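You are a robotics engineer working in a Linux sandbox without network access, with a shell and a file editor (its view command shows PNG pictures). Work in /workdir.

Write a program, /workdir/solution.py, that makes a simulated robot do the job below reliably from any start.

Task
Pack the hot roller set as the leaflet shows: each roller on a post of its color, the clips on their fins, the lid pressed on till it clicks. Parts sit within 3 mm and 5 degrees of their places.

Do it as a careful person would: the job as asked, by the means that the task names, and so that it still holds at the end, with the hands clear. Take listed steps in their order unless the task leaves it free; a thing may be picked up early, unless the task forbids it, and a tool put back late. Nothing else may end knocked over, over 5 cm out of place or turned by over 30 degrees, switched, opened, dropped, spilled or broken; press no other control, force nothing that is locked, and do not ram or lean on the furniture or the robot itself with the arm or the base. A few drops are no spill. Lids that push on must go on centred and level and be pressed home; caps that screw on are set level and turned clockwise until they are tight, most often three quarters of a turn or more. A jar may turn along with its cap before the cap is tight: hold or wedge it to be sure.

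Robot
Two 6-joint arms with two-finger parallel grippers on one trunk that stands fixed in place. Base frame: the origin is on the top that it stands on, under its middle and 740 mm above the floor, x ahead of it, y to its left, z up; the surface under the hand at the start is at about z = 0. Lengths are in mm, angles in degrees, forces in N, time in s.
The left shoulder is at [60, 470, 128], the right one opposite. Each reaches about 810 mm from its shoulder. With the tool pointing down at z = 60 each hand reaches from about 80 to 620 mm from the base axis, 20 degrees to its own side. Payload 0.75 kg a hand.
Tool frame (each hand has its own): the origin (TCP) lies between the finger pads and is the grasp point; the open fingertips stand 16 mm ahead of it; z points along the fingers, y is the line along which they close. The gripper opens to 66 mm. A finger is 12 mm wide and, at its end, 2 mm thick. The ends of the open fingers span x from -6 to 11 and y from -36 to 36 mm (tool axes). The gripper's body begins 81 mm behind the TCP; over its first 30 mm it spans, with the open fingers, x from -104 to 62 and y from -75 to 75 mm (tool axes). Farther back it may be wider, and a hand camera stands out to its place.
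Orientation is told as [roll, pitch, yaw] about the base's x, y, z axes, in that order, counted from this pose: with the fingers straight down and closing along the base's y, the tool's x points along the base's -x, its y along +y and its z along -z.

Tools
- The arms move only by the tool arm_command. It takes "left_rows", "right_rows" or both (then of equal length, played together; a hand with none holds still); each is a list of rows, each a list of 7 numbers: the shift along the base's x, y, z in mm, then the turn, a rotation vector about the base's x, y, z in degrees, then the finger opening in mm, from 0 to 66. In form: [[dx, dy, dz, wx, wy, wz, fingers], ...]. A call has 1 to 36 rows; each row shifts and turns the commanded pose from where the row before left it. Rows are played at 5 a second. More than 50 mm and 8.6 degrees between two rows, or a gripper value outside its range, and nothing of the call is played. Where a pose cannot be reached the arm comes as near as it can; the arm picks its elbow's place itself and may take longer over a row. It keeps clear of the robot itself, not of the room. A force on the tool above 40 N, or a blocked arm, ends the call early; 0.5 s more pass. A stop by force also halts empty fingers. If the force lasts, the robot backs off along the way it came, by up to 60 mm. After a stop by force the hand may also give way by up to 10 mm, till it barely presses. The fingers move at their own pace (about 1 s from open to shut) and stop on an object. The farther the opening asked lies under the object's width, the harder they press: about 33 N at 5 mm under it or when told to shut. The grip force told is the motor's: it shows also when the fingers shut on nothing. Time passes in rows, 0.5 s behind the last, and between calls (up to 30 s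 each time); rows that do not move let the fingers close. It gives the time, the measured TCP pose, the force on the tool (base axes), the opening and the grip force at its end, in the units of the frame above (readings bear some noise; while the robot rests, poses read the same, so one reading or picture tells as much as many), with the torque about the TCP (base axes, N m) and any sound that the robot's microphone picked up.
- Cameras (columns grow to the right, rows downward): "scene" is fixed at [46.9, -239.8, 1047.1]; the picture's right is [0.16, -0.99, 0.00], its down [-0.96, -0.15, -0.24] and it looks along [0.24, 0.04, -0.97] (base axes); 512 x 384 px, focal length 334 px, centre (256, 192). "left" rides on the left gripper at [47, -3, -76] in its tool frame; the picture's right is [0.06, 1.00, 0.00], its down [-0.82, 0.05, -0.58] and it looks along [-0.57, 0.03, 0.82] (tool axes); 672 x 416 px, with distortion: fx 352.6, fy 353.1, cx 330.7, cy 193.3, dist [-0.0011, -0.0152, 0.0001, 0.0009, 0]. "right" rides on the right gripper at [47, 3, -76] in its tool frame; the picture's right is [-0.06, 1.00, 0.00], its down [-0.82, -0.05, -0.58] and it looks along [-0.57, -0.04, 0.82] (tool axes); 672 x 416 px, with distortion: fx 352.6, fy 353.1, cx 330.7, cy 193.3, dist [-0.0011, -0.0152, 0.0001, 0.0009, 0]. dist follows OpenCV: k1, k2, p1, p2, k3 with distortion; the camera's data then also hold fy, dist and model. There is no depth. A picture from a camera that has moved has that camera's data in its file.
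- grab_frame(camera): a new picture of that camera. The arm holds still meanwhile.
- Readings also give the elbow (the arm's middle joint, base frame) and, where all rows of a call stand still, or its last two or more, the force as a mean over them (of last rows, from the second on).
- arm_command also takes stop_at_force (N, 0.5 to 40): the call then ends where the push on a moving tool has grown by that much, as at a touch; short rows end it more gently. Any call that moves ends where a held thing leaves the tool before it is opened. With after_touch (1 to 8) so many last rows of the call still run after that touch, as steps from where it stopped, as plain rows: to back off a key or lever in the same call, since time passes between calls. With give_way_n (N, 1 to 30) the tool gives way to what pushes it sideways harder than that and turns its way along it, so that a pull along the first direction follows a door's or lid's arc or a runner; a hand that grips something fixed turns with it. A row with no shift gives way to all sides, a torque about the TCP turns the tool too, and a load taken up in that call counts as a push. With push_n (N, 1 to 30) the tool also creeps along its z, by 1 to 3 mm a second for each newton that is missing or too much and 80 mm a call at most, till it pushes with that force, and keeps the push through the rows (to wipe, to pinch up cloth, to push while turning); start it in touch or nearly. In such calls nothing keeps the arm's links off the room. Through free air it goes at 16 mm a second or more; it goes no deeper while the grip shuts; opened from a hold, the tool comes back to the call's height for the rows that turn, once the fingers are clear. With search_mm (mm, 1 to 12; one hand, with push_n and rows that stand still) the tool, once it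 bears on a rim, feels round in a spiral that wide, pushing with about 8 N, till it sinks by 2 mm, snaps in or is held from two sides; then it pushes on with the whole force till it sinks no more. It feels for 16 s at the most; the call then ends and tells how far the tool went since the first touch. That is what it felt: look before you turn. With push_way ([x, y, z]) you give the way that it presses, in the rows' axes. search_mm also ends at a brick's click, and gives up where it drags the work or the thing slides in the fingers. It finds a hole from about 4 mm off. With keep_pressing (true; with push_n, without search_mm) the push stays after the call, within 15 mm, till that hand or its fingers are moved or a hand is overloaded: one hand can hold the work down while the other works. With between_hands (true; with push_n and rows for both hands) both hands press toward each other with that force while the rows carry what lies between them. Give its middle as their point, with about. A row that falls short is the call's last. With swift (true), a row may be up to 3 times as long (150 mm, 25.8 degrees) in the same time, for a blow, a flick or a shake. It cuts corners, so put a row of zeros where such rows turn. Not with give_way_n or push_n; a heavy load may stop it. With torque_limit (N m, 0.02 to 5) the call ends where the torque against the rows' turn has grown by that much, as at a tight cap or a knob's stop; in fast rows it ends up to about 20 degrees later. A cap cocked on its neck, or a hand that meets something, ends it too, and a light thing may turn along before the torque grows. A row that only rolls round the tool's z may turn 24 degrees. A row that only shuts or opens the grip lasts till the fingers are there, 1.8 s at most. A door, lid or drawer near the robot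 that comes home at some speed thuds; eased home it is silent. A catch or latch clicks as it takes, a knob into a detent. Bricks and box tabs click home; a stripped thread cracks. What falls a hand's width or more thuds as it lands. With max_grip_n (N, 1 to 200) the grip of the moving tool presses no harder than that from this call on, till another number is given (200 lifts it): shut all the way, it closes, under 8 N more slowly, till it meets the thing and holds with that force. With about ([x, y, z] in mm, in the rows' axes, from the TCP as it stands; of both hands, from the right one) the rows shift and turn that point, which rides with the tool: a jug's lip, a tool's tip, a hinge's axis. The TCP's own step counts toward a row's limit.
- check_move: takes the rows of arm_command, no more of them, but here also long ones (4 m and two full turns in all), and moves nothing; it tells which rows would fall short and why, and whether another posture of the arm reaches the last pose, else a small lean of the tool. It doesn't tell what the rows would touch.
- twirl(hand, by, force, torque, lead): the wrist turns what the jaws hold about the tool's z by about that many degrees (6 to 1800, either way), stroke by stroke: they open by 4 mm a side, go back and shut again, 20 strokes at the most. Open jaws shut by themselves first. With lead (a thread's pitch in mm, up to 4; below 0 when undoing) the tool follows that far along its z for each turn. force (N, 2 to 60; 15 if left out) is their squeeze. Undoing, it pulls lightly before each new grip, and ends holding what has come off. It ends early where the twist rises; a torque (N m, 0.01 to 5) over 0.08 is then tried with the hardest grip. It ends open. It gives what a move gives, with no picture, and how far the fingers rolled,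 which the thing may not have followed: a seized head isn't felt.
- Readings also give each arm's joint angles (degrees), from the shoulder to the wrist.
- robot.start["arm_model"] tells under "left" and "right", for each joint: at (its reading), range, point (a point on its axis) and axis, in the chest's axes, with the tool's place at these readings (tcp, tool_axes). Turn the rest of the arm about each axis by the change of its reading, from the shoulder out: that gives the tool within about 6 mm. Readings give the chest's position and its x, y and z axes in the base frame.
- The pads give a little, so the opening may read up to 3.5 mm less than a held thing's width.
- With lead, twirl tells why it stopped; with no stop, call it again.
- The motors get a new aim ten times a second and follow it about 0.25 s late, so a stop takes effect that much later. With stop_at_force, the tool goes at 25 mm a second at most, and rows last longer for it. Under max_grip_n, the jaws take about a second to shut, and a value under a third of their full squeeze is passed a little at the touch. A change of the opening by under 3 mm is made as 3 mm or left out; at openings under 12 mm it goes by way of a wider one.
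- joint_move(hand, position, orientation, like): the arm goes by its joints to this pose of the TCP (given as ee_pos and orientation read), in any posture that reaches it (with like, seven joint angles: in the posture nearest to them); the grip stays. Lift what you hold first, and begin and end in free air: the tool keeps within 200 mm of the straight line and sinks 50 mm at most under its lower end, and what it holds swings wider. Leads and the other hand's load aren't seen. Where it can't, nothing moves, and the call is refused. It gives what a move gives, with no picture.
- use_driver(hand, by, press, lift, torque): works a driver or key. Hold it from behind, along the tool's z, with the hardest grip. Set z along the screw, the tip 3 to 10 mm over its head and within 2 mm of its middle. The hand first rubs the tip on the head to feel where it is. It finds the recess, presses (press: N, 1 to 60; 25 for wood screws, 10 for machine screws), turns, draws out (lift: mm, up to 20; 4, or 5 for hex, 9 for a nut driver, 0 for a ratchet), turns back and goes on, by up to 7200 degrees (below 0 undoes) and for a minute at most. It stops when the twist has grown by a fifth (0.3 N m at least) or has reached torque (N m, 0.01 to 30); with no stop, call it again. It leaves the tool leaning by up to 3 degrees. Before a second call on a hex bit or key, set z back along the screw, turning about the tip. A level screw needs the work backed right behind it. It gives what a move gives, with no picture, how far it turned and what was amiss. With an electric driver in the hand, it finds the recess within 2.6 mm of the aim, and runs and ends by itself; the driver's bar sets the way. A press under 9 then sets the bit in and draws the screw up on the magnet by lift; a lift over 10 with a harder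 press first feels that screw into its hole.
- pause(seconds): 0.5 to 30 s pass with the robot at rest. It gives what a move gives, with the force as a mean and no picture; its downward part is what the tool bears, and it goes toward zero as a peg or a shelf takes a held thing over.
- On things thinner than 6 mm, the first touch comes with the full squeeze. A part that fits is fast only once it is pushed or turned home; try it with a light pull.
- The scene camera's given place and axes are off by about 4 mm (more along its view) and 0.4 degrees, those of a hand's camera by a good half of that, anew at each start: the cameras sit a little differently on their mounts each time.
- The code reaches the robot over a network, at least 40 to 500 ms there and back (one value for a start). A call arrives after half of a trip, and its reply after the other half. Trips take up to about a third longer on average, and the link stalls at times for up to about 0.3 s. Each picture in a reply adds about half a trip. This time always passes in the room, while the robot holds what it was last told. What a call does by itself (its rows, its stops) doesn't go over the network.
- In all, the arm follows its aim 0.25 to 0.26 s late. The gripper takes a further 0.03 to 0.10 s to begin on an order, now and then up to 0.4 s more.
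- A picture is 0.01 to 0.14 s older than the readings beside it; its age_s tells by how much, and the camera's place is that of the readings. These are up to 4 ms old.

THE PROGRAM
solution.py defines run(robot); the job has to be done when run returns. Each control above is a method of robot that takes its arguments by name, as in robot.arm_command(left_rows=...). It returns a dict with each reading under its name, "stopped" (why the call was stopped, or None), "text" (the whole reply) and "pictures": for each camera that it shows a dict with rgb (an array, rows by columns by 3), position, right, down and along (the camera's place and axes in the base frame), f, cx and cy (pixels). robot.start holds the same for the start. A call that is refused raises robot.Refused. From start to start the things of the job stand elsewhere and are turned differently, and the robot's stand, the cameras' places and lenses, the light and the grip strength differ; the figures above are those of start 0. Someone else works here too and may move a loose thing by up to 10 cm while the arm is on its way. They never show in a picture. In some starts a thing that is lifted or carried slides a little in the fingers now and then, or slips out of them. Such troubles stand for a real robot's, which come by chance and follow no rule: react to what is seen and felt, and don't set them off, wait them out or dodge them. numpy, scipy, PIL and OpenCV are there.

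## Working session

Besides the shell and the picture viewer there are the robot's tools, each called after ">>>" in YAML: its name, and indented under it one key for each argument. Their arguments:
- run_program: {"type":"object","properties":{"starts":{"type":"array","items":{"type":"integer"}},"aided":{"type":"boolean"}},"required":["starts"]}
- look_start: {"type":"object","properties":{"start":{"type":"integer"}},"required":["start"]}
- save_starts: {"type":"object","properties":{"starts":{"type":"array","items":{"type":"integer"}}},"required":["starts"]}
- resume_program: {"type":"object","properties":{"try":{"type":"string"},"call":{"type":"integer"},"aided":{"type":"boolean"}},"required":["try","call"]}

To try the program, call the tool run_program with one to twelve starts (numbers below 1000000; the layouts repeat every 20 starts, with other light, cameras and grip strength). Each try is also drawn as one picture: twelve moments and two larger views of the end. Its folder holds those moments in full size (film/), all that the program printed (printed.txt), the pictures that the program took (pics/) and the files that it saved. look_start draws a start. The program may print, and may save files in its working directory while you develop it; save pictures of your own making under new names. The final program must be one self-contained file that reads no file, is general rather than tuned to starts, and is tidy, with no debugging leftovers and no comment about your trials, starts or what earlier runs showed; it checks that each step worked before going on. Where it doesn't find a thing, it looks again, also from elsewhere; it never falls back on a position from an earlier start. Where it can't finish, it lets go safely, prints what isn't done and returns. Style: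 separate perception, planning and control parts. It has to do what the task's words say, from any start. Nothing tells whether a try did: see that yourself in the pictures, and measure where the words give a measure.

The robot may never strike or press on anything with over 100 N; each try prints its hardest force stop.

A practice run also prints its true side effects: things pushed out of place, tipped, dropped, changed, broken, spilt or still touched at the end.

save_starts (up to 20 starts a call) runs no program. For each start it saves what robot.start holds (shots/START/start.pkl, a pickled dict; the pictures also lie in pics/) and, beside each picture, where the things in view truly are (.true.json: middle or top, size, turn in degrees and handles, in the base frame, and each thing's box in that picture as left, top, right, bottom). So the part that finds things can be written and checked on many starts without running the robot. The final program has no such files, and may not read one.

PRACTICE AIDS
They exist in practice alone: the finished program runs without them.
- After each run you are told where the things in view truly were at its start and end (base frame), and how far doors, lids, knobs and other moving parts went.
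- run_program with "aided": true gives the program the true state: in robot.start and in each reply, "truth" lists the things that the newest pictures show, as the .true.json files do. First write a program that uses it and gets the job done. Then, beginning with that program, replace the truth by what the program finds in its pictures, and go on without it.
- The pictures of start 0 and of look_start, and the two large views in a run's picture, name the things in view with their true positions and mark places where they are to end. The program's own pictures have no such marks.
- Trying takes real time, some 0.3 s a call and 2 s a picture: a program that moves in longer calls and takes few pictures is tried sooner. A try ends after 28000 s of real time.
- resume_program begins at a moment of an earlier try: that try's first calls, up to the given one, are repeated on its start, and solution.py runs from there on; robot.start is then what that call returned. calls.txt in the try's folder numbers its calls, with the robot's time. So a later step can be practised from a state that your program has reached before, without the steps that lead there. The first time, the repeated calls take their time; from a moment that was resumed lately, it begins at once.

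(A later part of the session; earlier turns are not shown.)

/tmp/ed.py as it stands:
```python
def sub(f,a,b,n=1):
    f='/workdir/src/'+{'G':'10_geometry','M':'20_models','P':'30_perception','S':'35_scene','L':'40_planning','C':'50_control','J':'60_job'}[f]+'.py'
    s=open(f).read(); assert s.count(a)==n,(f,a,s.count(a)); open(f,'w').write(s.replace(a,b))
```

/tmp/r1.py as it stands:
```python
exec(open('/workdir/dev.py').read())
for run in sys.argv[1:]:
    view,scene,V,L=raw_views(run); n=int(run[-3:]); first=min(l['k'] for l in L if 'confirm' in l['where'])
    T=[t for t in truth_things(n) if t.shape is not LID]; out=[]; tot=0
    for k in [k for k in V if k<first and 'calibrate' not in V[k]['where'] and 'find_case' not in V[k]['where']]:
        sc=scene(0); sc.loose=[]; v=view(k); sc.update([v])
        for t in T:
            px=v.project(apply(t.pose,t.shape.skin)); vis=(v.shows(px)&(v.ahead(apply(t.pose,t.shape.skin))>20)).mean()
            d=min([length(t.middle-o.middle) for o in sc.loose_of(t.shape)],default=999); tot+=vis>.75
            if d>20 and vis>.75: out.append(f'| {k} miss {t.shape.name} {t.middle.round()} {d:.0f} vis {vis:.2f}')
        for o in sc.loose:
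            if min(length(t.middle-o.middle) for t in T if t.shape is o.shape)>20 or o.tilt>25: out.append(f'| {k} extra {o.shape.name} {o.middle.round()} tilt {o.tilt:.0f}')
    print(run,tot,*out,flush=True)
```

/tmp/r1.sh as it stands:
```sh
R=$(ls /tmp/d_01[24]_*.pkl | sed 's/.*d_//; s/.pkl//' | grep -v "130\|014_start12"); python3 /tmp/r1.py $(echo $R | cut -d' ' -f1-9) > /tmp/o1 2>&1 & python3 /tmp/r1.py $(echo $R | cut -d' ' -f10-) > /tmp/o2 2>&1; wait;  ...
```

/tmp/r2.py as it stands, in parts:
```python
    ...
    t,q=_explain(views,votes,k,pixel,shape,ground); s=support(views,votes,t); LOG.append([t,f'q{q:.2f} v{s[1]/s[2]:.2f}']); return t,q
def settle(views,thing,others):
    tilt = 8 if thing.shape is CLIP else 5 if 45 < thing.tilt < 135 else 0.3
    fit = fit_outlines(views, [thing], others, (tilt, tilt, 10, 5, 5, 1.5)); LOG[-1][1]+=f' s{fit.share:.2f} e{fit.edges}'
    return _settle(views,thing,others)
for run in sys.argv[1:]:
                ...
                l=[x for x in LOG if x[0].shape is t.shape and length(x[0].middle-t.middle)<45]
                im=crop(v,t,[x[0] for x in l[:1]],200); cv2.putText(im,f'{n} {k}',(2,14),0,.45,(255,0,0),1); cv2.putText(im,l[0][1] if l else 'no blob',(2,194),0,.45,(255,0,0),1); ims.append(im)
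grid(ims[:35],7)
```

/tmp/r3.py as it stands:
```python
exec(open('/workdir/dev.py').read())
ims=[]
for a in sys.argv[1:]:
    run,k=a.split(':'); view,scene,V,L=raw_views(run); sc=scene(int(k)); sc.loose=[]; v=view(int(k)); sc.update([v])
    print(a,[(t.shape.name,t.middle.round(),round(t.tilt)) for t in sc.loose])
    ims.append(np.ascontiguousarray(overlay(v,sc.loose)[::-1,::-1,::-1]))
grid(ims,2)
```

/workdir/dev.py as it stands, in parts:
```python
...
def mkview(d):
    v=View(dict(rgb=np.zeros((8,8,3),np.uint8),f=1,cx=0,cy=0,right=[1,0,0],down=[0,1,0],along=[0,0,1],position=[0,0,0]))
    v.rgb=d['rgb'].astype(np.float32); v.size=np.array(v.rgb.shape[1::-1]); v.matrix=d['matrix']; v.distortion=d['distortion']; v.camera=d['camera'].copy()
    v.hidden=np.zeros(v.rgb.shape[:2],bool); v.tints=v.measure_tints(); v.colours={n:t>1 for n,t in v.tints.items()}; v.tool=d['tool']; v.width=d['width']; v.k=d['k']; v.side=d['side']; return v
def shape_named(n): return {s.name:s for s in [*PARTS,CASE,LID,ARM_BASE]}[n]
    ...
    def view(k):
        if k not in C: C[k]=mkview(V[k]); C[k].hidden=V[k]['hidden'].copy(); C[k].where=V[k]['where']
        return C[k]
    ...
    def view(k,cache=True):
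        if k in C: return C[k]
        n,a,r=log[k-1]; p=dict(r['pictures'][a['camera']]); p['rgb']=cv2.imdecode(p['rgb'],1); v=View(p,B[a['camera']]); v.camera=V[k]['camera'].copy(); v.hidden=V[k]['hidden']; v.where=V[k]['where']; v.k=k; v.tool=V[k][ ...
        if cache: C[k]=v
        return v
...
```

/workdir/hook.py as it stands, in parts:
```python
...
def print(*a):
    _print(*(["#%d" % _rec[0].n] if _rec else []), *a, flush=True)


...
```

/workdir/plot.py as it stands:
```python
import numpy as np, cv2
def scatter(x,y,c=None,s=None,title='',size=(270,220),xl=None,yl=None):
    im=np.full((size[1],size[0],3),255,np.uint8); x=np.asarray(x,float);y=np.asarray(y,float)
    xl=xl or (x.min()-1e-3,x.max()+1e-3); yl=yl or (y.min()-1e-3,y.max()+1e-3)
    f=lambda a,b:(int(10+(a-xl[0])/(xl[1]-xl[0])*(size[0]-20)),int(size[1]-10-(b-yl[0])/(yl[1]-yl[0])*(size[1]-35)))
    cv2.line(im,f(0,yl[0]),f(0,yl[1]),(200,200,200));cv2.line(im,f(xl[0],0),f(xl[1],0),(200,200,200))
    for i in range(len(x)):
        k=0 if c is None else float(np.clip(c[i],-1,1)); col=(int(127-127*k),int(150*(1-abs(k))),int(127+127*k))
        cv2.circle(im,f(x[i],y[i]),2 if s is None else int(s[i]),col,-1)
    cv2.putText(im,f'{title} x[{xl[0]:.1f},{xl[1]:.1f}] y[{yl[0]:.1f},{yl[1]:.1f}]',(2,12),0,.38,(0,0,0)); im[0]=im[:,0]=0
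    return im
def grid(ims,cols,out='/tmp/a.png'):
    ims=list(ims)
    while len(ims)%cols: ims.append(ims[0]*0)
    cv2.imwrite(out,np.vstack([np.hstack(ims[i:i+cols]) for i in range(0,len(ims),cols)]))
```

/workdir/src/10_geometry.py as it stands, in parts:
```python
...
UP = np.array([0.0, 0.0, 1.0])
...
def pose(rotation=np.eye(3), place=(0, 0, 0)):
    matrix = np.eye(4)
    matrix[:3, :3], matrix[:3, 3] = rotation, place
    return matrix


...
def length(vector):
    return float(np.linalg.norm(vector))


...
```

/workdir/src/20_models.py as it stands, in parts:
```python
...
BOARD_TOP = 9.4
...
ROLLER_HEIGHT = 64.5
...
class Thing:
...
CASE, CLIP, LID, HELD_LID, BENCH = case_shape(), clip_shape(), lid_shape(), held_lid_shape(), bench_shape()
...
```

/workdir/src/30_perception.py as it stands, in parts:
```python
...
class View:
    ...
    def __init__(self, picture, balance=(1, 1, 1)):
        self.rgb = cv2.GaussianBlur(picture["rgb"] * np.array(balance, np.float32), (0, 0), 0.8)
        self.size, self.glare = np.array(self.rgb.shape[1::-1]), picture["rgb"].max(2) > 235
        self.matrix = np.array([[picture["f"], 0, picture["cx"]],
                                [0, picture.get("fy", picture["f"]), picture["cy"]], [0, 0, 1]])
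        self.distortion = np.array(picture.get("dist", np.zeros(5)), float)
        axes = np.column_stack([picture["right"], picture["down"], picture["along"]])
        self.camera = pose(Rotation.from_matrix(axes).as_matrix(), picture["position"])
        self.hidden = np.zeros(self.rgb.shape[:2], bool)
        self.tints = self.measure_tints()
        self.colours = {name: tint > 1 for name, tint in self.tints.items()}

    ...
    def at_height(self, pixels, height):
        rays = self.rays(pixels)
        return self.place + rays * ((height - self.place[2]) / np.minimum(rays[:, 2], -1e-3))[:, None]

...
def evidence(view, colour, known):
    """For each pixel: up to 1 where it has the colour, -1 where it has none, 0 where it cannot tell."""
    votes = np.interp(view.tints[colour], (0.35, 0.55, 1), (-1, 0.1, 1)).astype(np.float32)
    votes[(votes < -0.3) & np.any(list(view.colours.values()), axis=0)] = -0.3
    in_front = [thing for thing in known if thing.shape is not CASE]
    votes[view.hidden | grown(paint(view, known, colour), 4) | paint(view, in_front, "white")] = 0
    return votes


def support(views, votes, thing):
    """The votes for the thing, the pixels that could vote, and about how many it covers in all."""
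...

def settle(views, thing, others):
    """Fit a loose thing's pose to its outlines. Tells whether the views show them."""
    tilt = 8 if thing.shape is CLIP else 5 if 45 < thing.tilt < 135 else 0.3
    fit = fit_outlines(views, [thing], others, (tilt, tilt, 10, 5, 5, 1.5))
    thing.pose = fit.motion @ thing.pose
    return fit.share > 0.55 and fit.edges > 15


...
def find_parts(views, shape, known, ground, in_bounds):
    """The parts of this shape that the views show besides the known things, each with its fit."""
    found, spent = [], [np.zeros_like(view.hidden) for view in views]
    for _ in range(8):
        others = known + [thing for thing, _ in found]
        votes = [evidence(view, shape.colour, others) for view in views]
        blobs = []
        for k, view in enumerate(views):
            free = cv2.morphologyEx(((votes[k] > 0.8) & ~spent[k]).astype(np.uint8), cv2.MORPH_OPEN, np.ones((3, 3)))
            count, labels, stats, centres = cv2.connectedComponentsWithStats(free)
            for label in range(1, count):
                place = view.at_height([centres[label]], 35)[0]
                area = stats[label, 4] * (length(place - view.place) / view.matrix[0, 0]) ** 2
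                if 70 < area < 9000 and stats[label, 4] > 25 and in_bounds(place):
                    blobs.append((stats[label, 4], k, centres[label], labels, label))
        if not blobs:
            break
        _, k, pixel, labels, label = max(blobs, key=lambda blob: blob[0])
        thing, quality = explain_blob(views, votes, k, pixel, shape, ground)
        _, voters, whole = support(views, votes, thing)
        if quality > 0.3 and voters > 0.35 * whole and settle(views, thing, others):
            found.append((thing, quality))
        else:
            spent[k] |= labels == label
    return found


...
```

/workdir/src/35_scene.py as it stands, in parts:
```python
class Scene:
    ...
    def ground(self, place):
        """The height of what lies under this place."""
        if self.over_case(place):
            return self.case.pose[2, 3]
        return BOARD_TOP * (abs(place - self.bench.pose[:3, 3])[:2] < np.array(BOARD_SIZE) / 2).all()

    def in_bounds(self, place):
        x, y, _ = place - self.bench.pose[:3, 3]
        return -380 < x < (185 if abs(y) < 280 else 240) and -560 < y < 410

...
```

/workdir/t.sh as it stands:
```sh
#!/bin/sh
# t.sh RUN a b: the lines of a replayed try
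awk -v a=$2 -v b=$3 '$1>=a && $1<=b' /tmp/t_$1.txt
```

View /tmp/a.png

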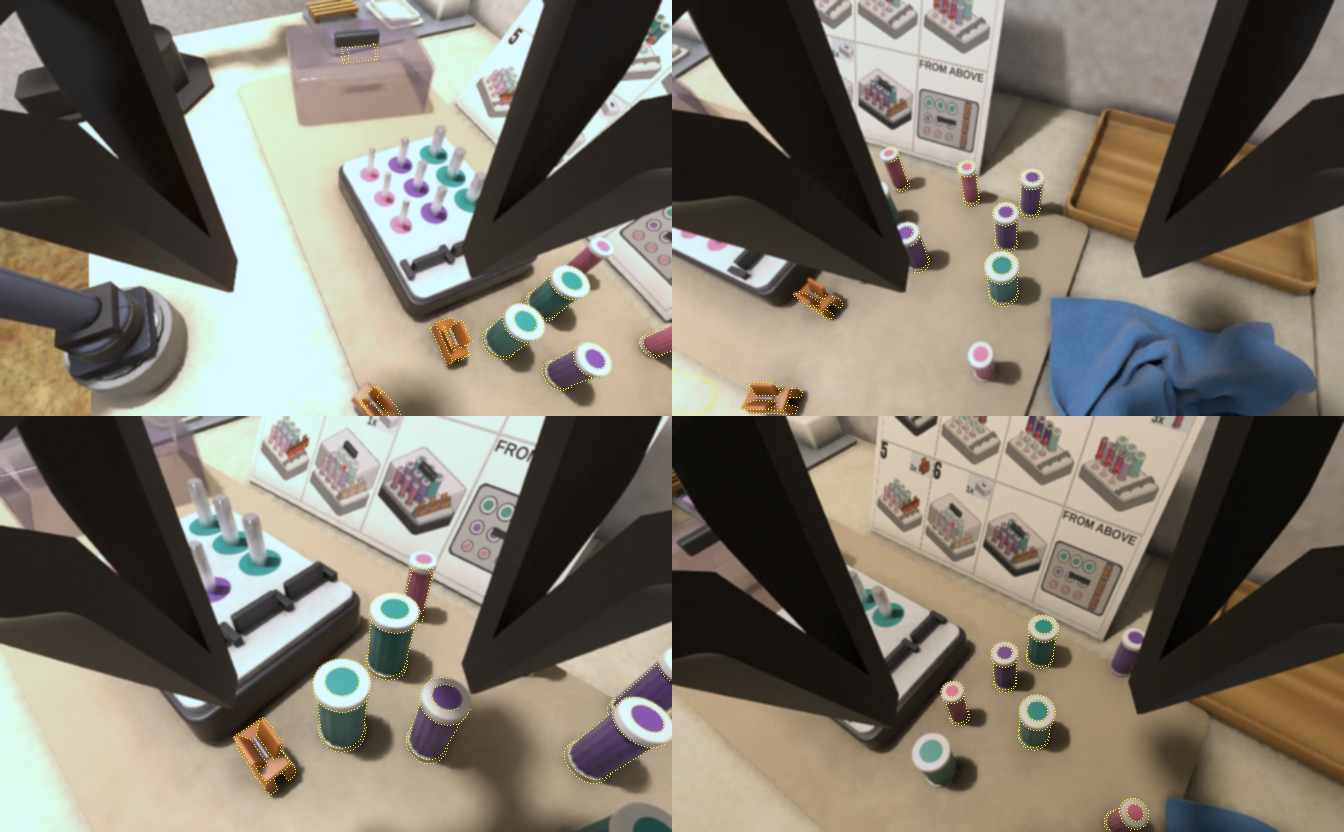

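```bash
cd /workdir && cat > /tmp/e5.py <<'E'
exec(open('/tmp/ed.py').read())
sub('P','''        self.rgb = cv2.GaussianBlur(picture["rgb"] * np.array(balance, np.float32), (0, 0), 0.8)
''','''        balanced = np.minimum(picture["rgb"] * np.array(balance), 255 * min(balance))      # glare stays white
        self.rgb = cv2.GaussianBlur(balanced.astype(np.float32), (0, 0), 0.8)
''')
sub('P','''                area = stats[label, 4] * (length(place - view.place) / view.matrix[0, 0]) ** 2
                if 70 < area < 9000 and stats[label, 4] > 25 and in_bounds(place):
''','''                distance = length(place - view.place)
                area = stats[label, 4] * (distance / view.matrix[0, 0]) ** 2
                if 70 < area < 9000 and stats[label, 4] > 25 and distance < 620 and in_bounds(place):
''')
sub('P','''        _, voters, whole = support(views, votes, thing)
        if quality > 0.3 and voters > 0.35 * whole and settle(views, thing, others):
            found.append((thing, quality))
        else:
            spent[k] |= labels == label
''','''        _, voters, whole = support(views, votes, thing)
        if quality > 0.3 and voters > 0.35 * whole and settle(views, thing, others):
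            found.append((thing, quality))
        elif shape is not CLIP and settle(views, thing := under_cap(views[k], pixel, shape, ground), others, 0.75):
            found.append((thing, 0.3))
        spent[k] |= labels == label
''')
sub('P','''def settle(views, thing, others):
''','''def under_cap(view, pixel, shape, ground):
    """The upright roller whose cap shows at this pixel; from straight above, little else of it does."""
    floor = ground(view.at_height([pixel], BOARD_TOP + ROLLER_HEIGHT)[0])
    return Thing(shape, pose(place=view.at_height([pixel], floor + ROLLER_HEIGHT)[0] - ROLLER_HEIGHT * UP))


def settle(views, thing, others, share=0.55):
''')
sub('P','return fit.share > 0.55 and fit.edges > 15','return fit.share > share and fit.edges > 15')
E
python3 /tmp/e5.py; sh /tmp/r1.sh
```

```text
012_start121 28
012_start122 36 | 32 miss clip [ 295 -105 28] 999 | 36 miss clip [ 135 -123 19] 152 | 36 extra clip [ 247 -225 28] tilt 2
012_start123 42
012_start124 35 | 32 miss clip [281 -89 28] 999
012_start125 25
012_start126 28 | 32 miss pink [ 310 -227 42] 999 | 36 miss clip [ 168 -263 19] 81
012_start127 31 | 32 miss clip [ 256 -181 28] 90
012_start128 35 | 32 miss clip [236 -36 28] 999 | 36 extra clip [ 248 -212 28] tilt 1 | 41 miss teal [ 368 -213 42] 147 | 43 extra clip [ 246 -207 28] tilt 2
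012_start131 34 | 34 miss clip [ 253 -223 29] 106 | 44 miss teal [ 300 -157 41] 38 | 44 extra teal [ 336 -168 43] tilt 1
014_start132 29 | 32 miss pink [ 394 -292 41] 87 | 32 miss pink [ 311 -322 41] 101 | 34 miss pink [ 311 -322 41] 101
014_start133 34 | 34 miss clip [ 242 -219 28] 156
014_start134 33 | 32 miss pink [331 -95 41] 89 | 32 miss clip [253 -95 28] 133 | 36 miss clip [ 158 -139 19] 108
014_start135 36 | 34 miss clip [ 253 -259 28] 149 | 44 miss teal [ 544 -319 32] 211 | 44 miss pink [ 392 -230 41] 143
014_start136 65 | 32 miss clip [ 300 -124 28] 999 | 34 miss pink [ 305 -319 42] 223 | 44 miss clip [ 300 -124 28] 999 | 46 miss pink [ 305 -319 42] 223 | 54 miss pink [ 480 -110 41] 999 | 56 miss pink [ 480 -110 41] 999
014_start137 33 | 36 miss clip [ 130 -139 19] 92 | 43 miss pink [ 460 -233 42] 172
014_start138 28
014_start139 35 | 34 miss clip [ 249 -198 28] 999 | 36 miss clip [ 146 -187 19] 102
014_start140 30
```

```bash
cd /workdir && cat > /tmp/e6.py <<'E'
exec(open('/tmp/ed.py').read())
sub('P','''            found.append((thing, 0.3))
        spent[k]''','''            found.append((thing, 0.3))
        else:
            spent[k]''')
E
python3 /tmp/e6.py; sed -i 's/def settle(views,thing,others):/def settle(views,thing,others,*a):/; s/return _settle(views,thing,others)/return _settle(views,thing,others,*a)/; s/,(2,194),0,.45/,(2,194),0,.33/' /tmp/r2.py; python3 /tmp/r2.py 012_start126 014_start132 014_start134 014_start136 012_start131 012_start128
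```

```text
(no output)
```

View /tmp/a.png

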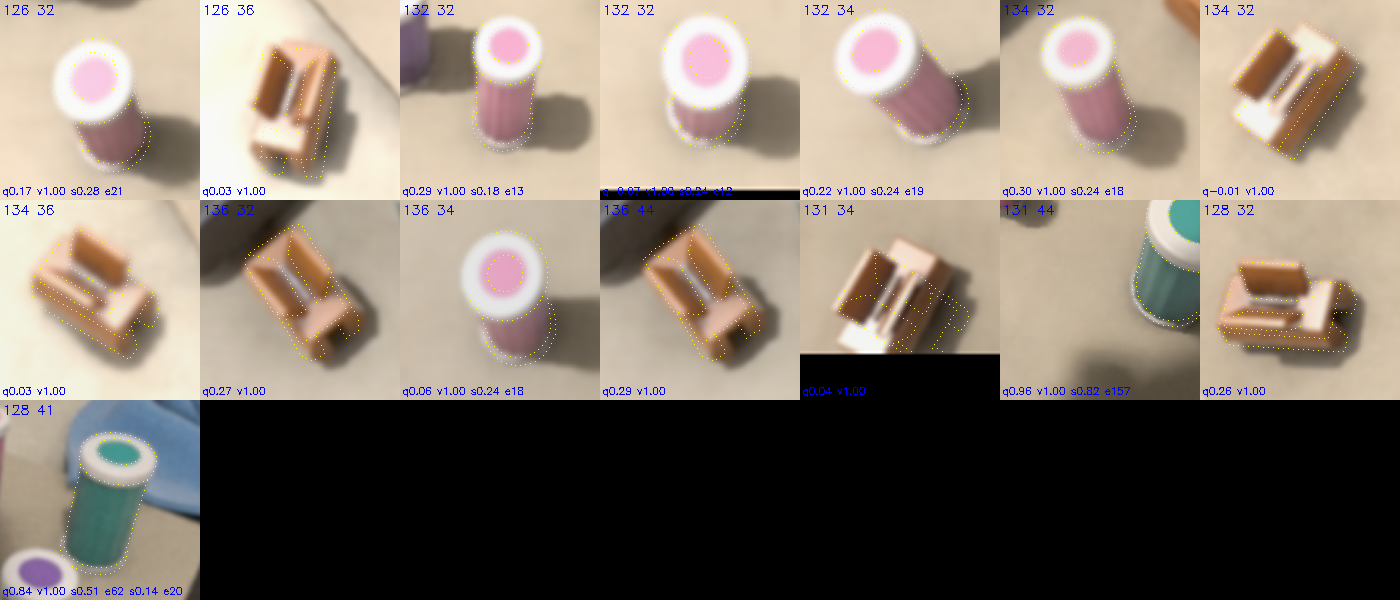

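```bash
cd /workdir && cat > /tmp/e7.py <<'E'
exec(open('/tmp/ed.py').read())
sub('P','if quality > 0.3 and voters > 0.35 * whole and settle(views, thing, others):','if quality > 0 and voters > 0.35 * whole and settle(views, thing, others, max(0.75 - 0.5 * quality, 0.55)):')
sub('P','''    votes[(votes < -0.3) & np.any(list(view.colours.values()), axis=0)] = -0.3
''','''    votes[(votes < -0.3) & np.any([view.glare, *view.colours.values()], axis=0)] = -0.3
''')
sub('P','found.append((thing, 0.3))','found.append((thing, 0))')
E
python3 /tmp/e7.py; sed -i "s/v.tints=v.measure_tints();/v.glare=v.rgb.max(2)>235; v.tints=v.measure_tints();/" dev.py; sh /tmp/r1.sh
```

```text
012_start121 28
012_start122 36 | 34 extra clip [ 245 -223 28] tilt 5 | 36 extra clip [ 247 -225 28] tilt 2
012_start123 42
012_start124 35
012_start125 25
012_start126 28
012_start127 31
012_start128 35 | 34 extra clip [ 248 -210 28] tilt 5 | 36 extra clip [ 248 -212 28] tilt 1 | 41 miss teal [ 368 -213 42] 147 | 43 extra clip [ 246 -207 28] tilt 2
012_start131 34 | 44 miss teal [ 300 -157 41] 38 | 44 extra teal [ 336 -168 43] tilt 1
014_start132 29 | 32 miss pink [ 311 -322 41] 94
014_start133 34
014_start134 33
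014_start135 36 | 44 miss teal [ 544 -319 32] 211 | 44 miss pink [ 392 -230 41] 143
014_start136 65
014_start137 33
014_start138 28
014_start139 35 | 36 miss clip [ 146 -187 19] 102
014_start140 30
```

```bash
cd /workdir; for r in 133 135 121; do echo == $r; grep "PLAN\|>>>" /tmp/t_014_start$r.txt | grep -v "slot [a-z]* [a-z]* *[0-9] cost" | cut -c1-140 | head -14; done
```

```text
== 133
44 >>> PLAN right teal roller [332.9 -196.6 41.4] tilt 0 slot None cost 6.0 pad [0. 0. 54.] across [-0.7 0.7 0.] lean 0 0
135 >>> PLAN right purple roller [360.2 -322.9 41.8] tilt 1 slot None cost 6.0 pad [0. 0. 54.] across [-0.3 1. 0.] lean 0 1
306 >>> clip 1: the clip slipped out of the hand
384 >>> clip 3: the clip is no longer where it was
410 >>> clip 3: the clip is no longer where it was
436 >>> clip 3: the clip is no longer where it was
468 >>> clip 3: the clip is no longer where it was
494 >>> clip 3: the clip is no longer where it was
520 >>> clip 3: the clip is no longer where it was
546 >>> clip 3: the clip is no longer where it was
572 >>> clip 3: the clip is no longer where it was
598 >>> clip 3: the clip is no longer where it was
624 >>> clip 3: the clip is no longer where it was
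650 >>> clip 3: the clip is no longer where it was
== 135
248 >>> pink roller 3: the pink roller slipped out of the hand
262 >>> pink roller 3: the pink roller is no longer where it was
272 >>> pink roller 3: the pink roller is no longer where it was
282 >>> pink roller 3: the pink roller is no longer where it was
311 >>> pink roller 3: no pink roller is within reach
341 >>> pink roller 3: no pink roller is within reach
371 >>> pink roller 3: no pink roller is within reach
401 >>> pink roller 3: no pink roller is within reach
431 >>> pink roller 3: no pink roller is within reach
461 >>> pink roller 3: no pink roller is within reach
491 >>> pink roller 3: no pink roller is within reach
== 121
328 >>> clip 3: the clip cannot be taken as it lies
360 >>> clip 3: the clip cannot be taken as it lies
392 >>> clip 3: the clip cannot be taken as it lies
424 >>> clip 3: the clip cannot be taken as it lies
456 >>> clip 3: the clip cannot be taken as it lies
488 >>> clip 3: the clip cannot be taken as it lies
520 >>> clip 3: the clip cannot be taken as it lies
552 >>> clip 3: the clip cannot be taken as it lies
584 >>> clip 3: the clip cannot be taken as it lies
```

```bash
cd /workdir && ./t.sh 014_start133 300 309 | grep -v "fit.*\(teal\|pink\|purple\)" | cut -c1-150; ./t.sh 014_start133 380 384 | cut -c1-150; echo; ./t.sh 014_start135 240 262 | grep -v "fit.*\(teal\|clip\|purple\)" | cut -c1-150; echo; ./t.sh 014_start121 324 328 | cut -c1-150; python3 /tmp/r3.py 014_start133:382 014_start133:384 014_start135:251 014_start135:262 014_start121:326 014_start121:328 2>&1 | sed 's/array//g;s/  */ /g'
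```

```text
300 r ake/pick/pick/go 4 tcp [159 -153 79] err [0.7 0.8 1.] 0.2 F [1 0 1] w 42.0 
301 fit pick/pick/confirm clip 82 0.86 rot [0.1 0. -0.6] d [-0. -0.4 0.4] at [157.8 -155.9 19.7]
302 r ake/pick/pick/go 2 tcp [159 -154 69] err [0. 0.1 -0.9] 0.3 F [0 2 2] w 42.0 
303 r e/pick/pick/feel 7 tcp [158 -154 45] err [-0.8 0.2 -0.3] 0.1 F [0 0 2] w 42.0 
304 r e/pick/pick/feel 4 tcp [158 -155 38] err [-0.3 0. 0.6] 0.6 F [0 0 2] w 42.0 
305 r e/pick/pick/grip 2 tcp [159 -155 38] F [1 0 8] w 17.8 
306 >>> clip 1: the clip slipped out of the hand
307 r and/release/grip 2 tcp [202 -87 196] err [-94.8 -110.2 11.] 45.3 F [0 1 0] w 42.4 
308 r _hand/release/go 3 tcp [200 -89 218] err [-2. -1.7 2.5] 0.5 F [0 0 -3] w 42.4 
309 r ook_at/travel/go 6 tcp [165 -182 306] err [-0.8 -0.7 0.6] 0.5 F [0 -1 -2] w 65.9 
380 l ook_at/travel/go 14 tcp [72 236 296] err [1.3 -0.3 -4.6] 0.8 F [0 0 -2] w 65.9 
381 fit update/update/update clip 24 0.83 rot [-8.3 -3.1 -4.3] d [0.3 1.7 -0.2] at [185.1 -420.6 11.]
382 l t/park/travel/go 14 tcp [298 471 266] err [-2.5 1. 5.8] 1.0 F [0 0 1] w 65.9 
383 r ook_at/travel/go 7 tcp [149 -435 155] err [1.4 0.4 0.5] 0.6 F [2 0 1] w 65.9 
384 >>> clip 3: the clip is no longer where it was

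240 r nspect/travel/go 4 tcp [198 -381 123] err [-0.1 -0.7 -0.7] 0.5 F [-1 0 2] w 66.0 
241 fit update/update/update pink roller 255 0.9 rot [0.1 -0.3 2.4] d [1. 1. -1.6] at [213.2 -370.6 40.1]
241 fit take/inspect/refine pink roller 261 0.93 rot [0.1 -0.1 5.1] d [0.1 0.1 -0.1] at [213.4 -370.5 40.]
241 >>> PLAN right pink roller [213.4 -370.5 40.] tilt 0 slot pink roller 3 cost 2.0 pad [0. 0. 54.] across [-0.5 0.9 0.] lean 10 10
242 r ake/pick/pick/go 3 tcp [215 -369 112] err [-0.1 0.2 1.2] 0.2 F [0 -1 2] w 43.0 
243 fit pick/pick/confirm pink roller 180 0.99 rot [-0. -0. -0.6] d [-0.8 -0.7 0.5] at [212.6 -371.3 40.5]
244 r ake/pick/pick/go 2 tcp [213 -370 103] err [-0.7 0.3 0.] 0.4 F [0 0 1] w 43.0 
245 r e/pick/pick/feel 8 tcp [214 -371 75] err [0.4 -0.6 -0.4] 0.5 F [0 0 3] w 43.0 
246 r e/pick/pick/feel 4 tcp [214 -370 66] err [-0.1 -0.2 -1.3] 0.2 F [1 0 1] w 43.0 
247 r e/pick/pick/grip 2 tcp [214 -370 66] F [1 1 2] w 19.4 
248 >>> pink roller 3: the pink roller slipped out of the hand
249 r and/release/grip 2 tcp [319 -86 213] err [2. -19.7 7.6] 0.5 F [1 2 1] w 42.2 
250 r _hand/release/go 3 tcp [319 -87 231] err [-0.6 -1. -2.] 0.3 F [0 -2 -2] w 42.2 
251 r ook_at/travel/go 5 tcp [262 -171 310] err [-0.8 -2.6 5.1] 0.3 F [1 2 -1] w 66.0 
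252 fit update/update/update pink roller 26 0.37 rot [-0. 0. 1.4] d [-0.2 -3.2 0.] at [303.8 -154.1 41.7]
252 fit update/update/update pink roller 26 0.37 rot [-0. 0. 1.6] d [0.2 -3. 0.] at [303.7 -154.1 41.7]
253 r ook_at/travel/go 5 tcp [173 -175 303] err [1.9 1.2 2.2] 0.8 F [1 3 2] w 66.0 
254 fit update/update/update pink roller 24 0.32 rot [-0. -0. 1.3] d [-0.3 -2. -0.1] at [303.9 -153.8 41.6]
254 fit update/update/update pink roller 26 0.35 rot [-0. -0. 1.9] d [0.9 -1.6 -0.] at [304. -154. 41.7]
255 r ook_at/travel/go 7 tcp [298 -285 301] err [-1.4 0.6 -0.2] 0.4 F [2 2 1] w 66.0 
256 fit update/update/update pink roller 21 0.46 rot [0. 0. -0.5] d [2.2 -2.7 -0.1] at [303.3 -150.4 41.6]
257 r ook_at/travel/go 5 tcp [284 -395 301] err [-0.7 2.3 0.1] 0.3 F [3 1 1] w 66.0 
258 fit update/update/update pink roller 29 0.64 rot [3.4 0.1 0.] d [0.4 -0.4 -0.] at [302.7 -136.7 20.7]
259 r ook_at/travel/go 12 tcp [293 -235 155] err [0.7 -1.1 -2.4] 0.7 F [1 0 2] w 66.0 
260 fit update/update/update pink roller 36 0.52 rot [2.9 0.4 -5.8] d [-0.6 -0.2 -0.1] at [300.6 -136.2 20.6]
260 fit take/inspect/refine pink roller 42 0.61 rot [9.9 0.4 4.6] d [-0. 0.2 -0.] at [302.6 -136.5 20.6]
261 r nspect/travel/go 7 tcp [302 -141 108] err [-0.8 -0.3 1.5] 0.3 F [1 0 2] w 66.0 
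262 fit update/update/update pink roller 66 0.23 rot [-0.2 -0.1 0.7] d [1.6 -1.5 3.7] at [303.5 -155.6 45.4]
262 fit update/update/update pink roller 42 0.16 rot [0.1 -0.1 2.4] d [0.5 -2.1 1.8] at [300.6 -151.6 43.5]
262 fit update/update/update pink roller 71 0.45 rot [10.3 3.5 3.5] d [0.1 1.2 -0.7] at [297.9 -137.5 20.]
262 fit take/inspect/refine pink roller 67 0.43 rot [2.4 0.2 5.5] d [-2.2 0.2 0.1] at [300.5 -136.3 20.7]
262 >>> pink roller 3: the pink roller is no longer where it was

324 l ook_at/travel/go 8 tcp [272 404 303] err [-1.6 -1.2 1.8] 0.0 F [2 -1 2] w 66.0 
325 fit update/update/update purple roller 21 0.28 rot [-3.2 1.2 -0.3] d [-0.2 1.1 -0.1] at [419.9 436.9 14.2]
325 fit update/update/update purple roller 29 0.4 rot [-12.7 5.1 13.2] d [5.6 1. 0.2] at [492.9 434.9 14.5]
325 fit update/update/update clip 30 0.97 rot [1.7 -0.1 5.9] d [1.4 -0.3 0.1] at [225.3 84.2 28.3]
326 l t/park/travel/go 5 tcp [299 470 259] err [-0.7 0.2 -0.9] 0.6 F [0 0 2] w 66.0 
327 r ook_at/travel/go 16 tcp [206 24 157] err [-1.1 0.1 0.7] 0.1 F [0 -5 -1] w 66.0 
328 fit update/update/update clip 76 0.95 rot [-0.1 0.1 -6.8] d [0.2 -0. 0.7] at [230.6 89.3 28.9]
328 fit take/inspect/refine clip 77 0.95 rot [-0.1 -0.1 -0.1] d [-0.1 -0.2 0.4] at [230.5 89.1 29.3]
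328 >>> clip 3: the clip cannot be taken as it lies
Traceback (most recent call last):
 File "/tmp/r3.py", line 4, in <module>
 run,k=a.split(':'); view,scene,V,L=raw_views(run); sc=scene(int(k)); sc.loose=[]; v=view(int(k)); sc.update([v])
 ~~~~^^^^^^^^
 File "<string>", line 129, in view
KeyError: 'camera'
```

```bash
cd /workdir && python3 /tmp/r3.py 014_start133:381 014_start133:384 014_start135:260 014_start135:262 014_start121:328 014_start135:254 2>&1 | sed 's/array//g;s/  */ /g'; ./t.sh 014_start121 270 300 | grep ">>>\|set_down\|PLAN" | cut -c1-150
```

```text
014_start133:381 []
014_start133:384 [('clip', ([ 179., -409., 18.]), 93)]
014_start135:260 [('pink roller', ([ 301., -137., 20.]), 80)]
014_start135:262 []
014_start121:328 [('clip', ([231., 89., 29.]), 0)]
014_start135:254 []
277 >>> PLAN right clip [502.1 -293.1 30.3] tilt 1 slot clip 2 cost 4.4 pad [0. 0. 31.] across [0. -1. 0.] lean 20 20
```

View /tmp/a.png

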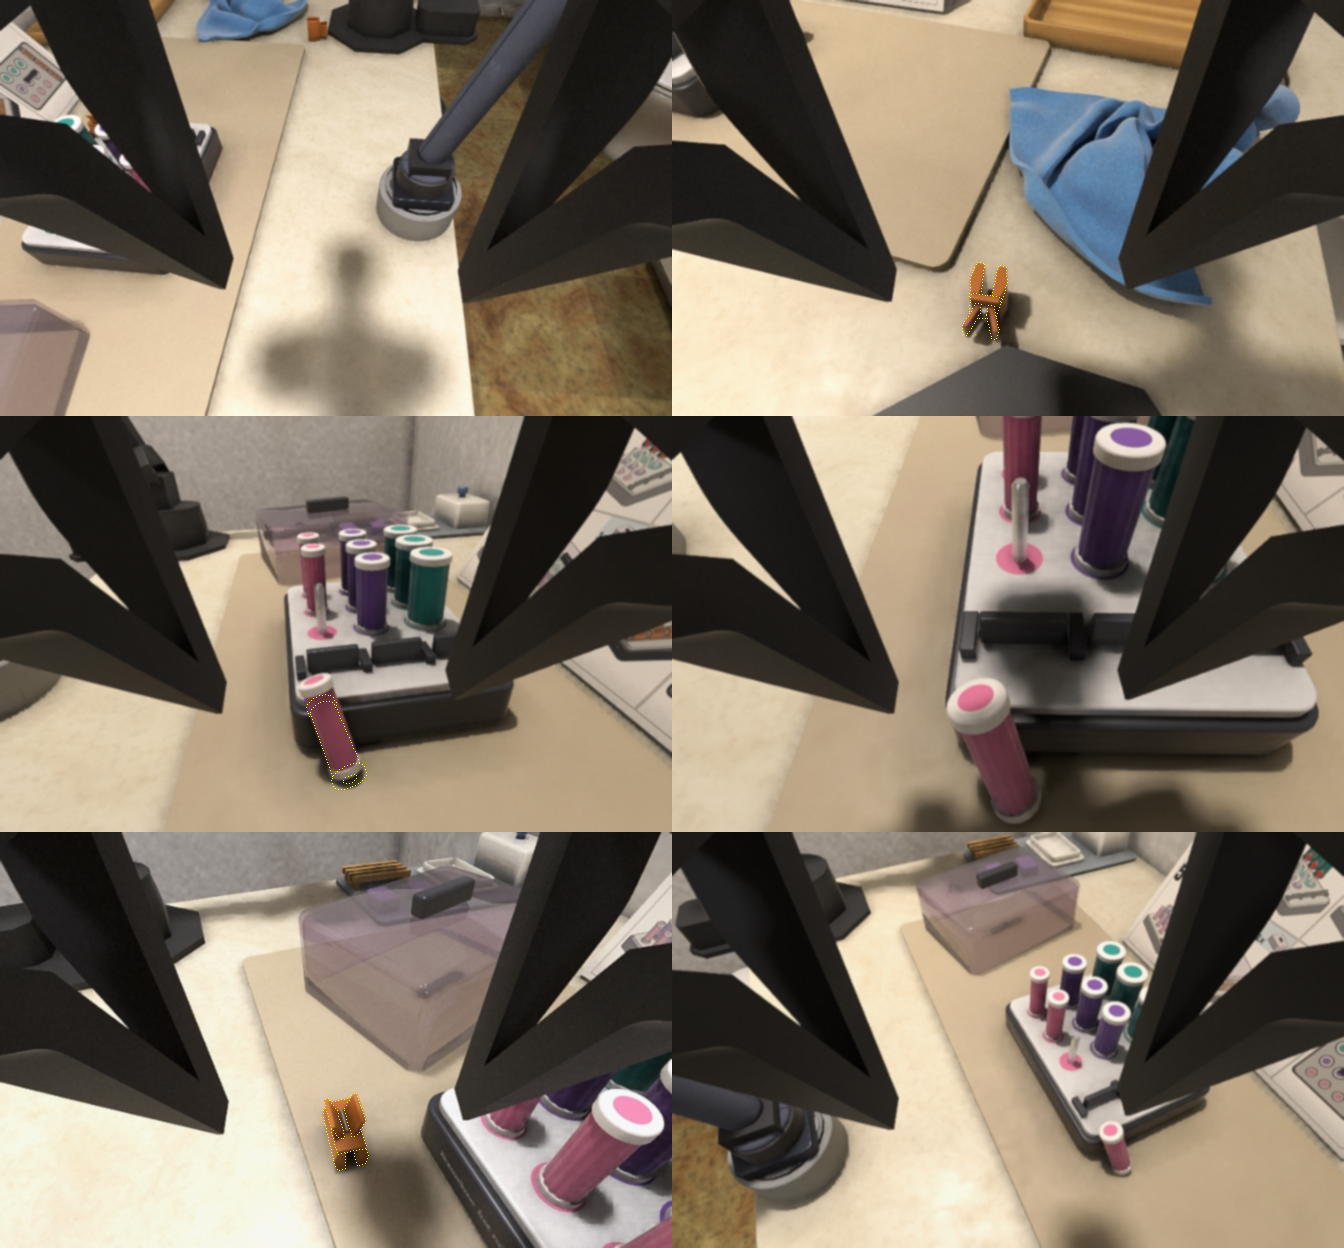

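```bash
cd /workdir && for f in /tmp/t_01[24]*.txt; do grep -q "slipped" $f && { echo "== $f"; for k in $(grep "slipped" $f | cut -d' ' -f1); do awk -v a=$((k-1)) -v b=$((k+1)) '$1>=a && $1<=b' $f | cut -c1-140; awk -v a=$((k+2)) -v b=$((k+60)) '$1>=a && $1<=b' $f | grep PLAN | head -1 | cut -c1-140; done; }; done; grep -h "left the tool" runs/01[0-4]*/calls.txt | head -3 | cut -c1-300;  grep "fit.*clip" /tmp/t_014_start121.txt | awk '{print $1,$(NF-2),$(NF-1),$NF}' | head -40 | tr '\n' ';'
```

```text
== /tmp/t_014_start125.txt
299 r e/pick/pick/grip 2 tcp [364 -326 65] F [0 0 3] w 20.0 
300 >>> pink roller 3: the pink roller slipped out of the hand
301 r and/release/grip 2 tcp [377 -268 210] err [39.8 -202.7 4.1] 34.8 F [-1 0 -1] w 42.3 
312 >>> PLAN right pink roller [364.1 -306. 17.7] tilt 88 slot None cost 20.9 pad [-7. 0. 54.] across [-0. -1. 0.] lean 4 2
== /tmp/t_014_start133.txt
305 r e/pick/pick/grip 2 tcp [159 -155 38] F [1 0 8] w 17.8 
306 >>> clip 1: the clip slipped out of the hand
307 r and/release/grip 2 tcp [202 -87 196] err [-94.8 -110.2 11.] 45.3 F [0 1 0] w 42.4 
314 >>> PLAN right clip [396.4 -200. 27.6] tilt 0 slot clip 1 cost 3.1 pad [0. 0. 31.] across [0. 1. 0.] lean 15 15
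== /tmp/t_014_start135.txt
247 r e/pick/pick/grip 2 tcp [214 -370 66] F [1 1 2] w 19.4 
248 >>> pink roller 3: the pink roller slipped out of the hand
249 r and/release/grip 2 tcp [319 -86 213] err [2. -19.7 7.6] 0.5 F [1 2 1] w 42.2 
== /tmp/t_014_start137.txt
372 r t_down/travel/go 5 tcp [163 27 104] err [0.2 -0.2 0.1] 0.2 F [0 1 2] w 37.4 foot [163.4 24.7 75.2] t0.2 
373 >>> clip 1: the clip slipped out of the hand
374 >>> clip 1: the clip slipped out of the hand
382 >>> PLAN right clip [378.4 -269. 30.8] tilt 1 slot None cost 6.2 pad [0. 0. 25.] across [1. 0. 0.] lean 0 0
373 >>> clip 1: the clip slipped out of the hand
374 >>> clip 1: the clip slipped out of the hand
375 r and/release/grip 2 tcp [163 30 179] err [1.5 2.2 12.1] 1.1 F [0 -1 -2] w 57.8 
382 >>> PLAN right clip [378.4 -269. 30.8] tilt 1 slot None cost 6.2 pad [0. 0. 25.] across [1. 0. 0.] lean 0 0
30 [230.9 92.3 28.5];32 [505.8 -291.9 28.2];34 [507.5 -290.8 28.4];36 [208.1 -174.5 28.3];42 [504.4 -293.7 28.7];44 [504.4 -293.7 28.7];65 [206.6 -176.6 29.3];65 [508.3 -292.4 28.4];67 [206.4 -177.2 29.8];89 [507.2 -292.4 28.5];91 [505.3 -292.7 30.5];114 [504.7 -293.2 28.3];116 [504.4 -293.9 29.4];137 [206.7 -175.5 28.9];139 [206.9 -175.5 28.8];160 [505.7 -292.1 29.];162 [504. -292.8 31.1];183 [504.6 -293.5 28.5];185 [505. -294.2 28.5];206 [506.2 -291.4 29.2];208 [504.7 -292.3 30.7];252 [206.7 -177.4 28.9];252 [232.1 94.9 29.];252 [206.6 -177.5 29.2];254 [206.1 -178.3 30.4];254 [206. -178.4 30.7];256 [205.9 -178.6 30.4];262 [330.8 -22.7 166.9];262 [330.7 -22.7 167.];266 [363.5 -93.9 111.2];266 [363.5 -93.8 111.1];273 [364.5 -92.4 71.8];275 [503.6 -292.6 29.5];275 [503.2 -292.8 30.4];277 [502.1 -293.1 30.3];277 [502.1 -293.1 30.3];279 [502. -292.3 30.7];285 [291.9 -21.6 170.9];285 [291.7 -21.6 171.1];289 [411.1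 -94. 109.5];
```

```bash
cd /workdir && grep ">>>" /tmp/t_014_start132.txt | grep -v PLAN | head -5 | cut -c1-120; k=$(grep doubt /tmp/t_014_start132.txt | head -1 | cut -d' ' -f1); ./t.sh 014_start132 $((k-17)) $((k+5)) | grep -v "fit_case" | cut -c1-170; grep -h "sits_right clip" /tmp/t_014_*.txt | awk '{print $5,$6,$(NF-6),$(NF-5),$(NF-4)}' | tr '\n' ';'
```

```text
317 >>> doubt ['clip 2']
319 >>> doubt ['clip 2']
346 >>> doubt ['clip 2']
348 >>> doubt ['clip 2']
366 >>> lid: no lid is within reach
300 r e/pick/pick/feel 4 tcp [180 -238 37] err [-1.4 0.4 -1.] 0.4 F [0 0 2] w 42.0 
301 r e/pick/pick/grip 2 tcp [180 -238 36] F [1 0 9] w 17.6 
302 r insert/travel/go 11 tcp [349 -81 183] err [2.8 -2.2 0.3] 0.3 F [-3 -3 -1] w 17.6 foot [347.8 -81. 148.3] t0.3 
303 fit insert/measure_load clip 92 0.84 rot [-0.1 -0. 0.3] d [0. -0.3 0.5] at [348. -81. 167.5]
303 fit insert/measure_load clip 90 0.84 rot [-0.1 4. 0.5] d [-2.4 -0.3 3.3] at [348. -80.9 167.5]
304 r insert/travel/go 5 tcp [413 -151 182] err [1.2 -0.3 2.6] 0.6 F [4 4 1] w 17.5 foot [412.7 -151. 148.7] t0.7 
305 r insert/seat/go 2 tcp [413 -152 164] err [1.2 -0.8 0.5] 0.4 F [1 0 1] w 17.5 foot [412. -152. 130.5] t0.3 
306 r insert/seat/feel 10 tcp [411 -149 124] err [-1.2 1.8 -3.1] 0.4 F [0 1 1] w 17.5 foot [409.8 -149.4 90.5] t0.3 
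307 fit insert/seat/measure_load clip 81 0.72 rot [-0. -0.1 -0.1] d [-0. 0.4 0.] at [409.6 -148.8 109.5]
307 fit insert/seat/measure_load clip 88 0.8 rot [0.1 -0.5 -0.3] d [-1.6 0.4 2.9] at [409.6 -148.8 109.4]
308 r insert/seat/feel 3 tcp [411 -148 122] err [-0.4 2.5 2.7] 0.6 F [4 3 0] w 17.5 foot [409.9 -147.7 88.8] t0.8 
309 r insert/seat/feel 4 tcp [413 -151 112] err [1.5 -0.8 -0.4] 0.1 F [1 0 2] w 17.5 foot [411.8 -151.2 78.6] t0.4 
310 r insert/seat/feel 2 tcp [411 -151 108] err [-0.7 -0.6 -1.5] 0.3 F [0 1 2] w 17.5 foot [409.4 -151. 74.6] t0.2 
311 r insert/seat/feel 18 tcp [407 -151 98] err [-4.2 -0.5 51.] 0.2 F [-3 -2 -2] w 17.7 foot [406.3 -151. 64.7] t0.3 STOP
312 r insert/seat/feel 18 tcp [414 -150 91] err [2.6 0.3 53.4] 1.3 F [1 -1 6] w 18.1 foot [413.8 -149.8 57.4] t1.5 STOP
313 r insert/seat/feel 17 tcp [415 -150 91] err [3.3 0.3 59.8] 2.4 F [1 -1 3] w 18.3 foot [415.1 -149.3 57.4] t2.6 STOP
314 r ert/release/grip 2 tcp [415 -150 91] F [-2 -1 0] w 30.2 
315 r nsert/release/go 5 tcp [415 -149 138] err [0.3 0.9 -3.5] 0.6 F [0 0 -2] w 30.2 
316 r ook_at/travel/go 13 tcp [388 -218 188] err [-1.5 -0.9 0.3] 0.4 F [2 2 1] w 66.0 
317 fit insert/check/sits_right clip 35 0.41 rot [-0. 0. -0.4] d [0. 0.3 3.] at [412.2 -148.4 74.5]
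317 >>> doubt ['clip 2']
318 r ook_at/travel/go 9 tcp [339 -187 177] err [-0.5 -0.2 -4.2] 0.6 F [3 2 1] w 66.0 
319 fit insert/check/sits_right clip 47 0.63 rot [-0.1 0.1 -1.] d [-0.2 0.8 2.] at [411.3 -148.5 73.6]
319 >>> doubt ['clip 2']
320 r ook_at/travel/go 6 tcp [340 -147 186] err [-0.6 0.2 -1.7] 0.3 F [-2 -4 -3] w 66.0 
321 fit insert/check/sits_right clip 52 0.72 rot [0. 0. -0.1] d [0.3 0.6 1.5] at [411.1 -149.2 73.4]
322 r ook_at/travel/go 10 tcp [151 -348 157] err [0.9 -1.6 0.7] 0.4 F [1 1 0] w 66.0 
87 0.99 [0.1 -0.6 0.2];79 0.95 [0.1 -0.6 -0.2];81 0.96 [-0.4 -0.5 -0.3];35 0.41 [0. 0.3 3.];47 0.63 [-0.2 0.8 2.];52 0.72 [0.3 0.6 1.5];81 0.99 [0. -0.3 0.3];51 0.98 [-0.2 -0.4 -0.3];45 0.56 [-0.2 0.5 3.1];47 1.0 [0.1 -0.3 -0.1];38 0.7 [-0. 1. 1.6];29 0.94 [0.1 0.1 1.];80 0.96 [1.2 -0.4 0.9];81 0.94 [0. -0.8 -0.5];83 1.0 [1.3 -0.7 0.4];89 1.0 [0.5 -0.6 0.3];83 0.99 [1.3 -0.1 0.1];46 0.96 [1.3 -0.3 0.7];66 0.93 [0.8 -0.6 0.7];29 1.0 [1.4 -0.2 -0.2];85 1.0 [0.7 -0.3 0.6];79 0.95 [-0.7 -0.7 -0.9];84 0.99 [0. -0.2 0.5];42 1.0 [1. -0.1 0.9];48 0.98 [-0.1 -0.3 -1.4];31 1.0 [0. -0.1 -0.1];86 0.97 [-0.2 -0.4 0.5];79 0.92 [0.5 -0.6 -0.1];81 0.96 [1. -0.3 0.8];
```

```bash
cd /workdir && cat > /tmp/s1.py <<'E'
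import glob,re,numpy as np
for kind in('clip','roller','lid'):
    out=[]
    for f in sorted(glob.glob('/tmp/t_014*.txt')):
        Ls=open(f).read().split('\n'); cur=None; run=[]
        for l in Ls:
            if 'PLAN' in l: cur=l
            if 'seat/feel' in l and re.search(r'err \[\S+ \S+ (\d\d)',l) : 
                m=re.search(r'err \[(\S+) (\S+) (\S+)\].*foot \[\S+ \S+ (\S+)\]',l); run.append([float(x) for x in m.groups()])
            elif run:
                if kind in cur: out.append(run)
                run=[]
    print(kind,len(out),'presses',np.bincount([len(r) for r in out]),'final z',np.sort([r[-1][3] for r in out]).round()[::1 if kind!='roller' else 4])
    if kind=='clip': print(' '.join('/'.join(f'{x[0]:.0f},{x[1]:.0f},{x[3]:.0f}' for x in r) for r in out))
E
python3 /tmp/s1.py
```

```text
clip 16 presses [ 0 13  2  1] final z [51. 52. 53. 54. 54. 54. 54. 54. 54. 55. 55. 56. 56. 56. 56. 57.]
-0,-1,56 0,-0,54 -1,-0,56 -4,-0,65/3,0,57/3,0,57 -0,-0,55 0,-1,62/1,0,54 -0,-1,56 1,-1,52 2,-1,51 1,-0,53 1,1,54 -1,-1,54 -1,-0,56/-1,1,56 0,1,54 1,-0,54 1,0,55
roller 83 presses [ 0 70 13] final z [50. 52. 52. 52. 52. 52. 52. 53. 53. 53. 53. 53. 53. 53. 53. 53. 53. 54.
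 54. 54. 54.]
lid 2 presses [0 2] final z [43. 44.]
```

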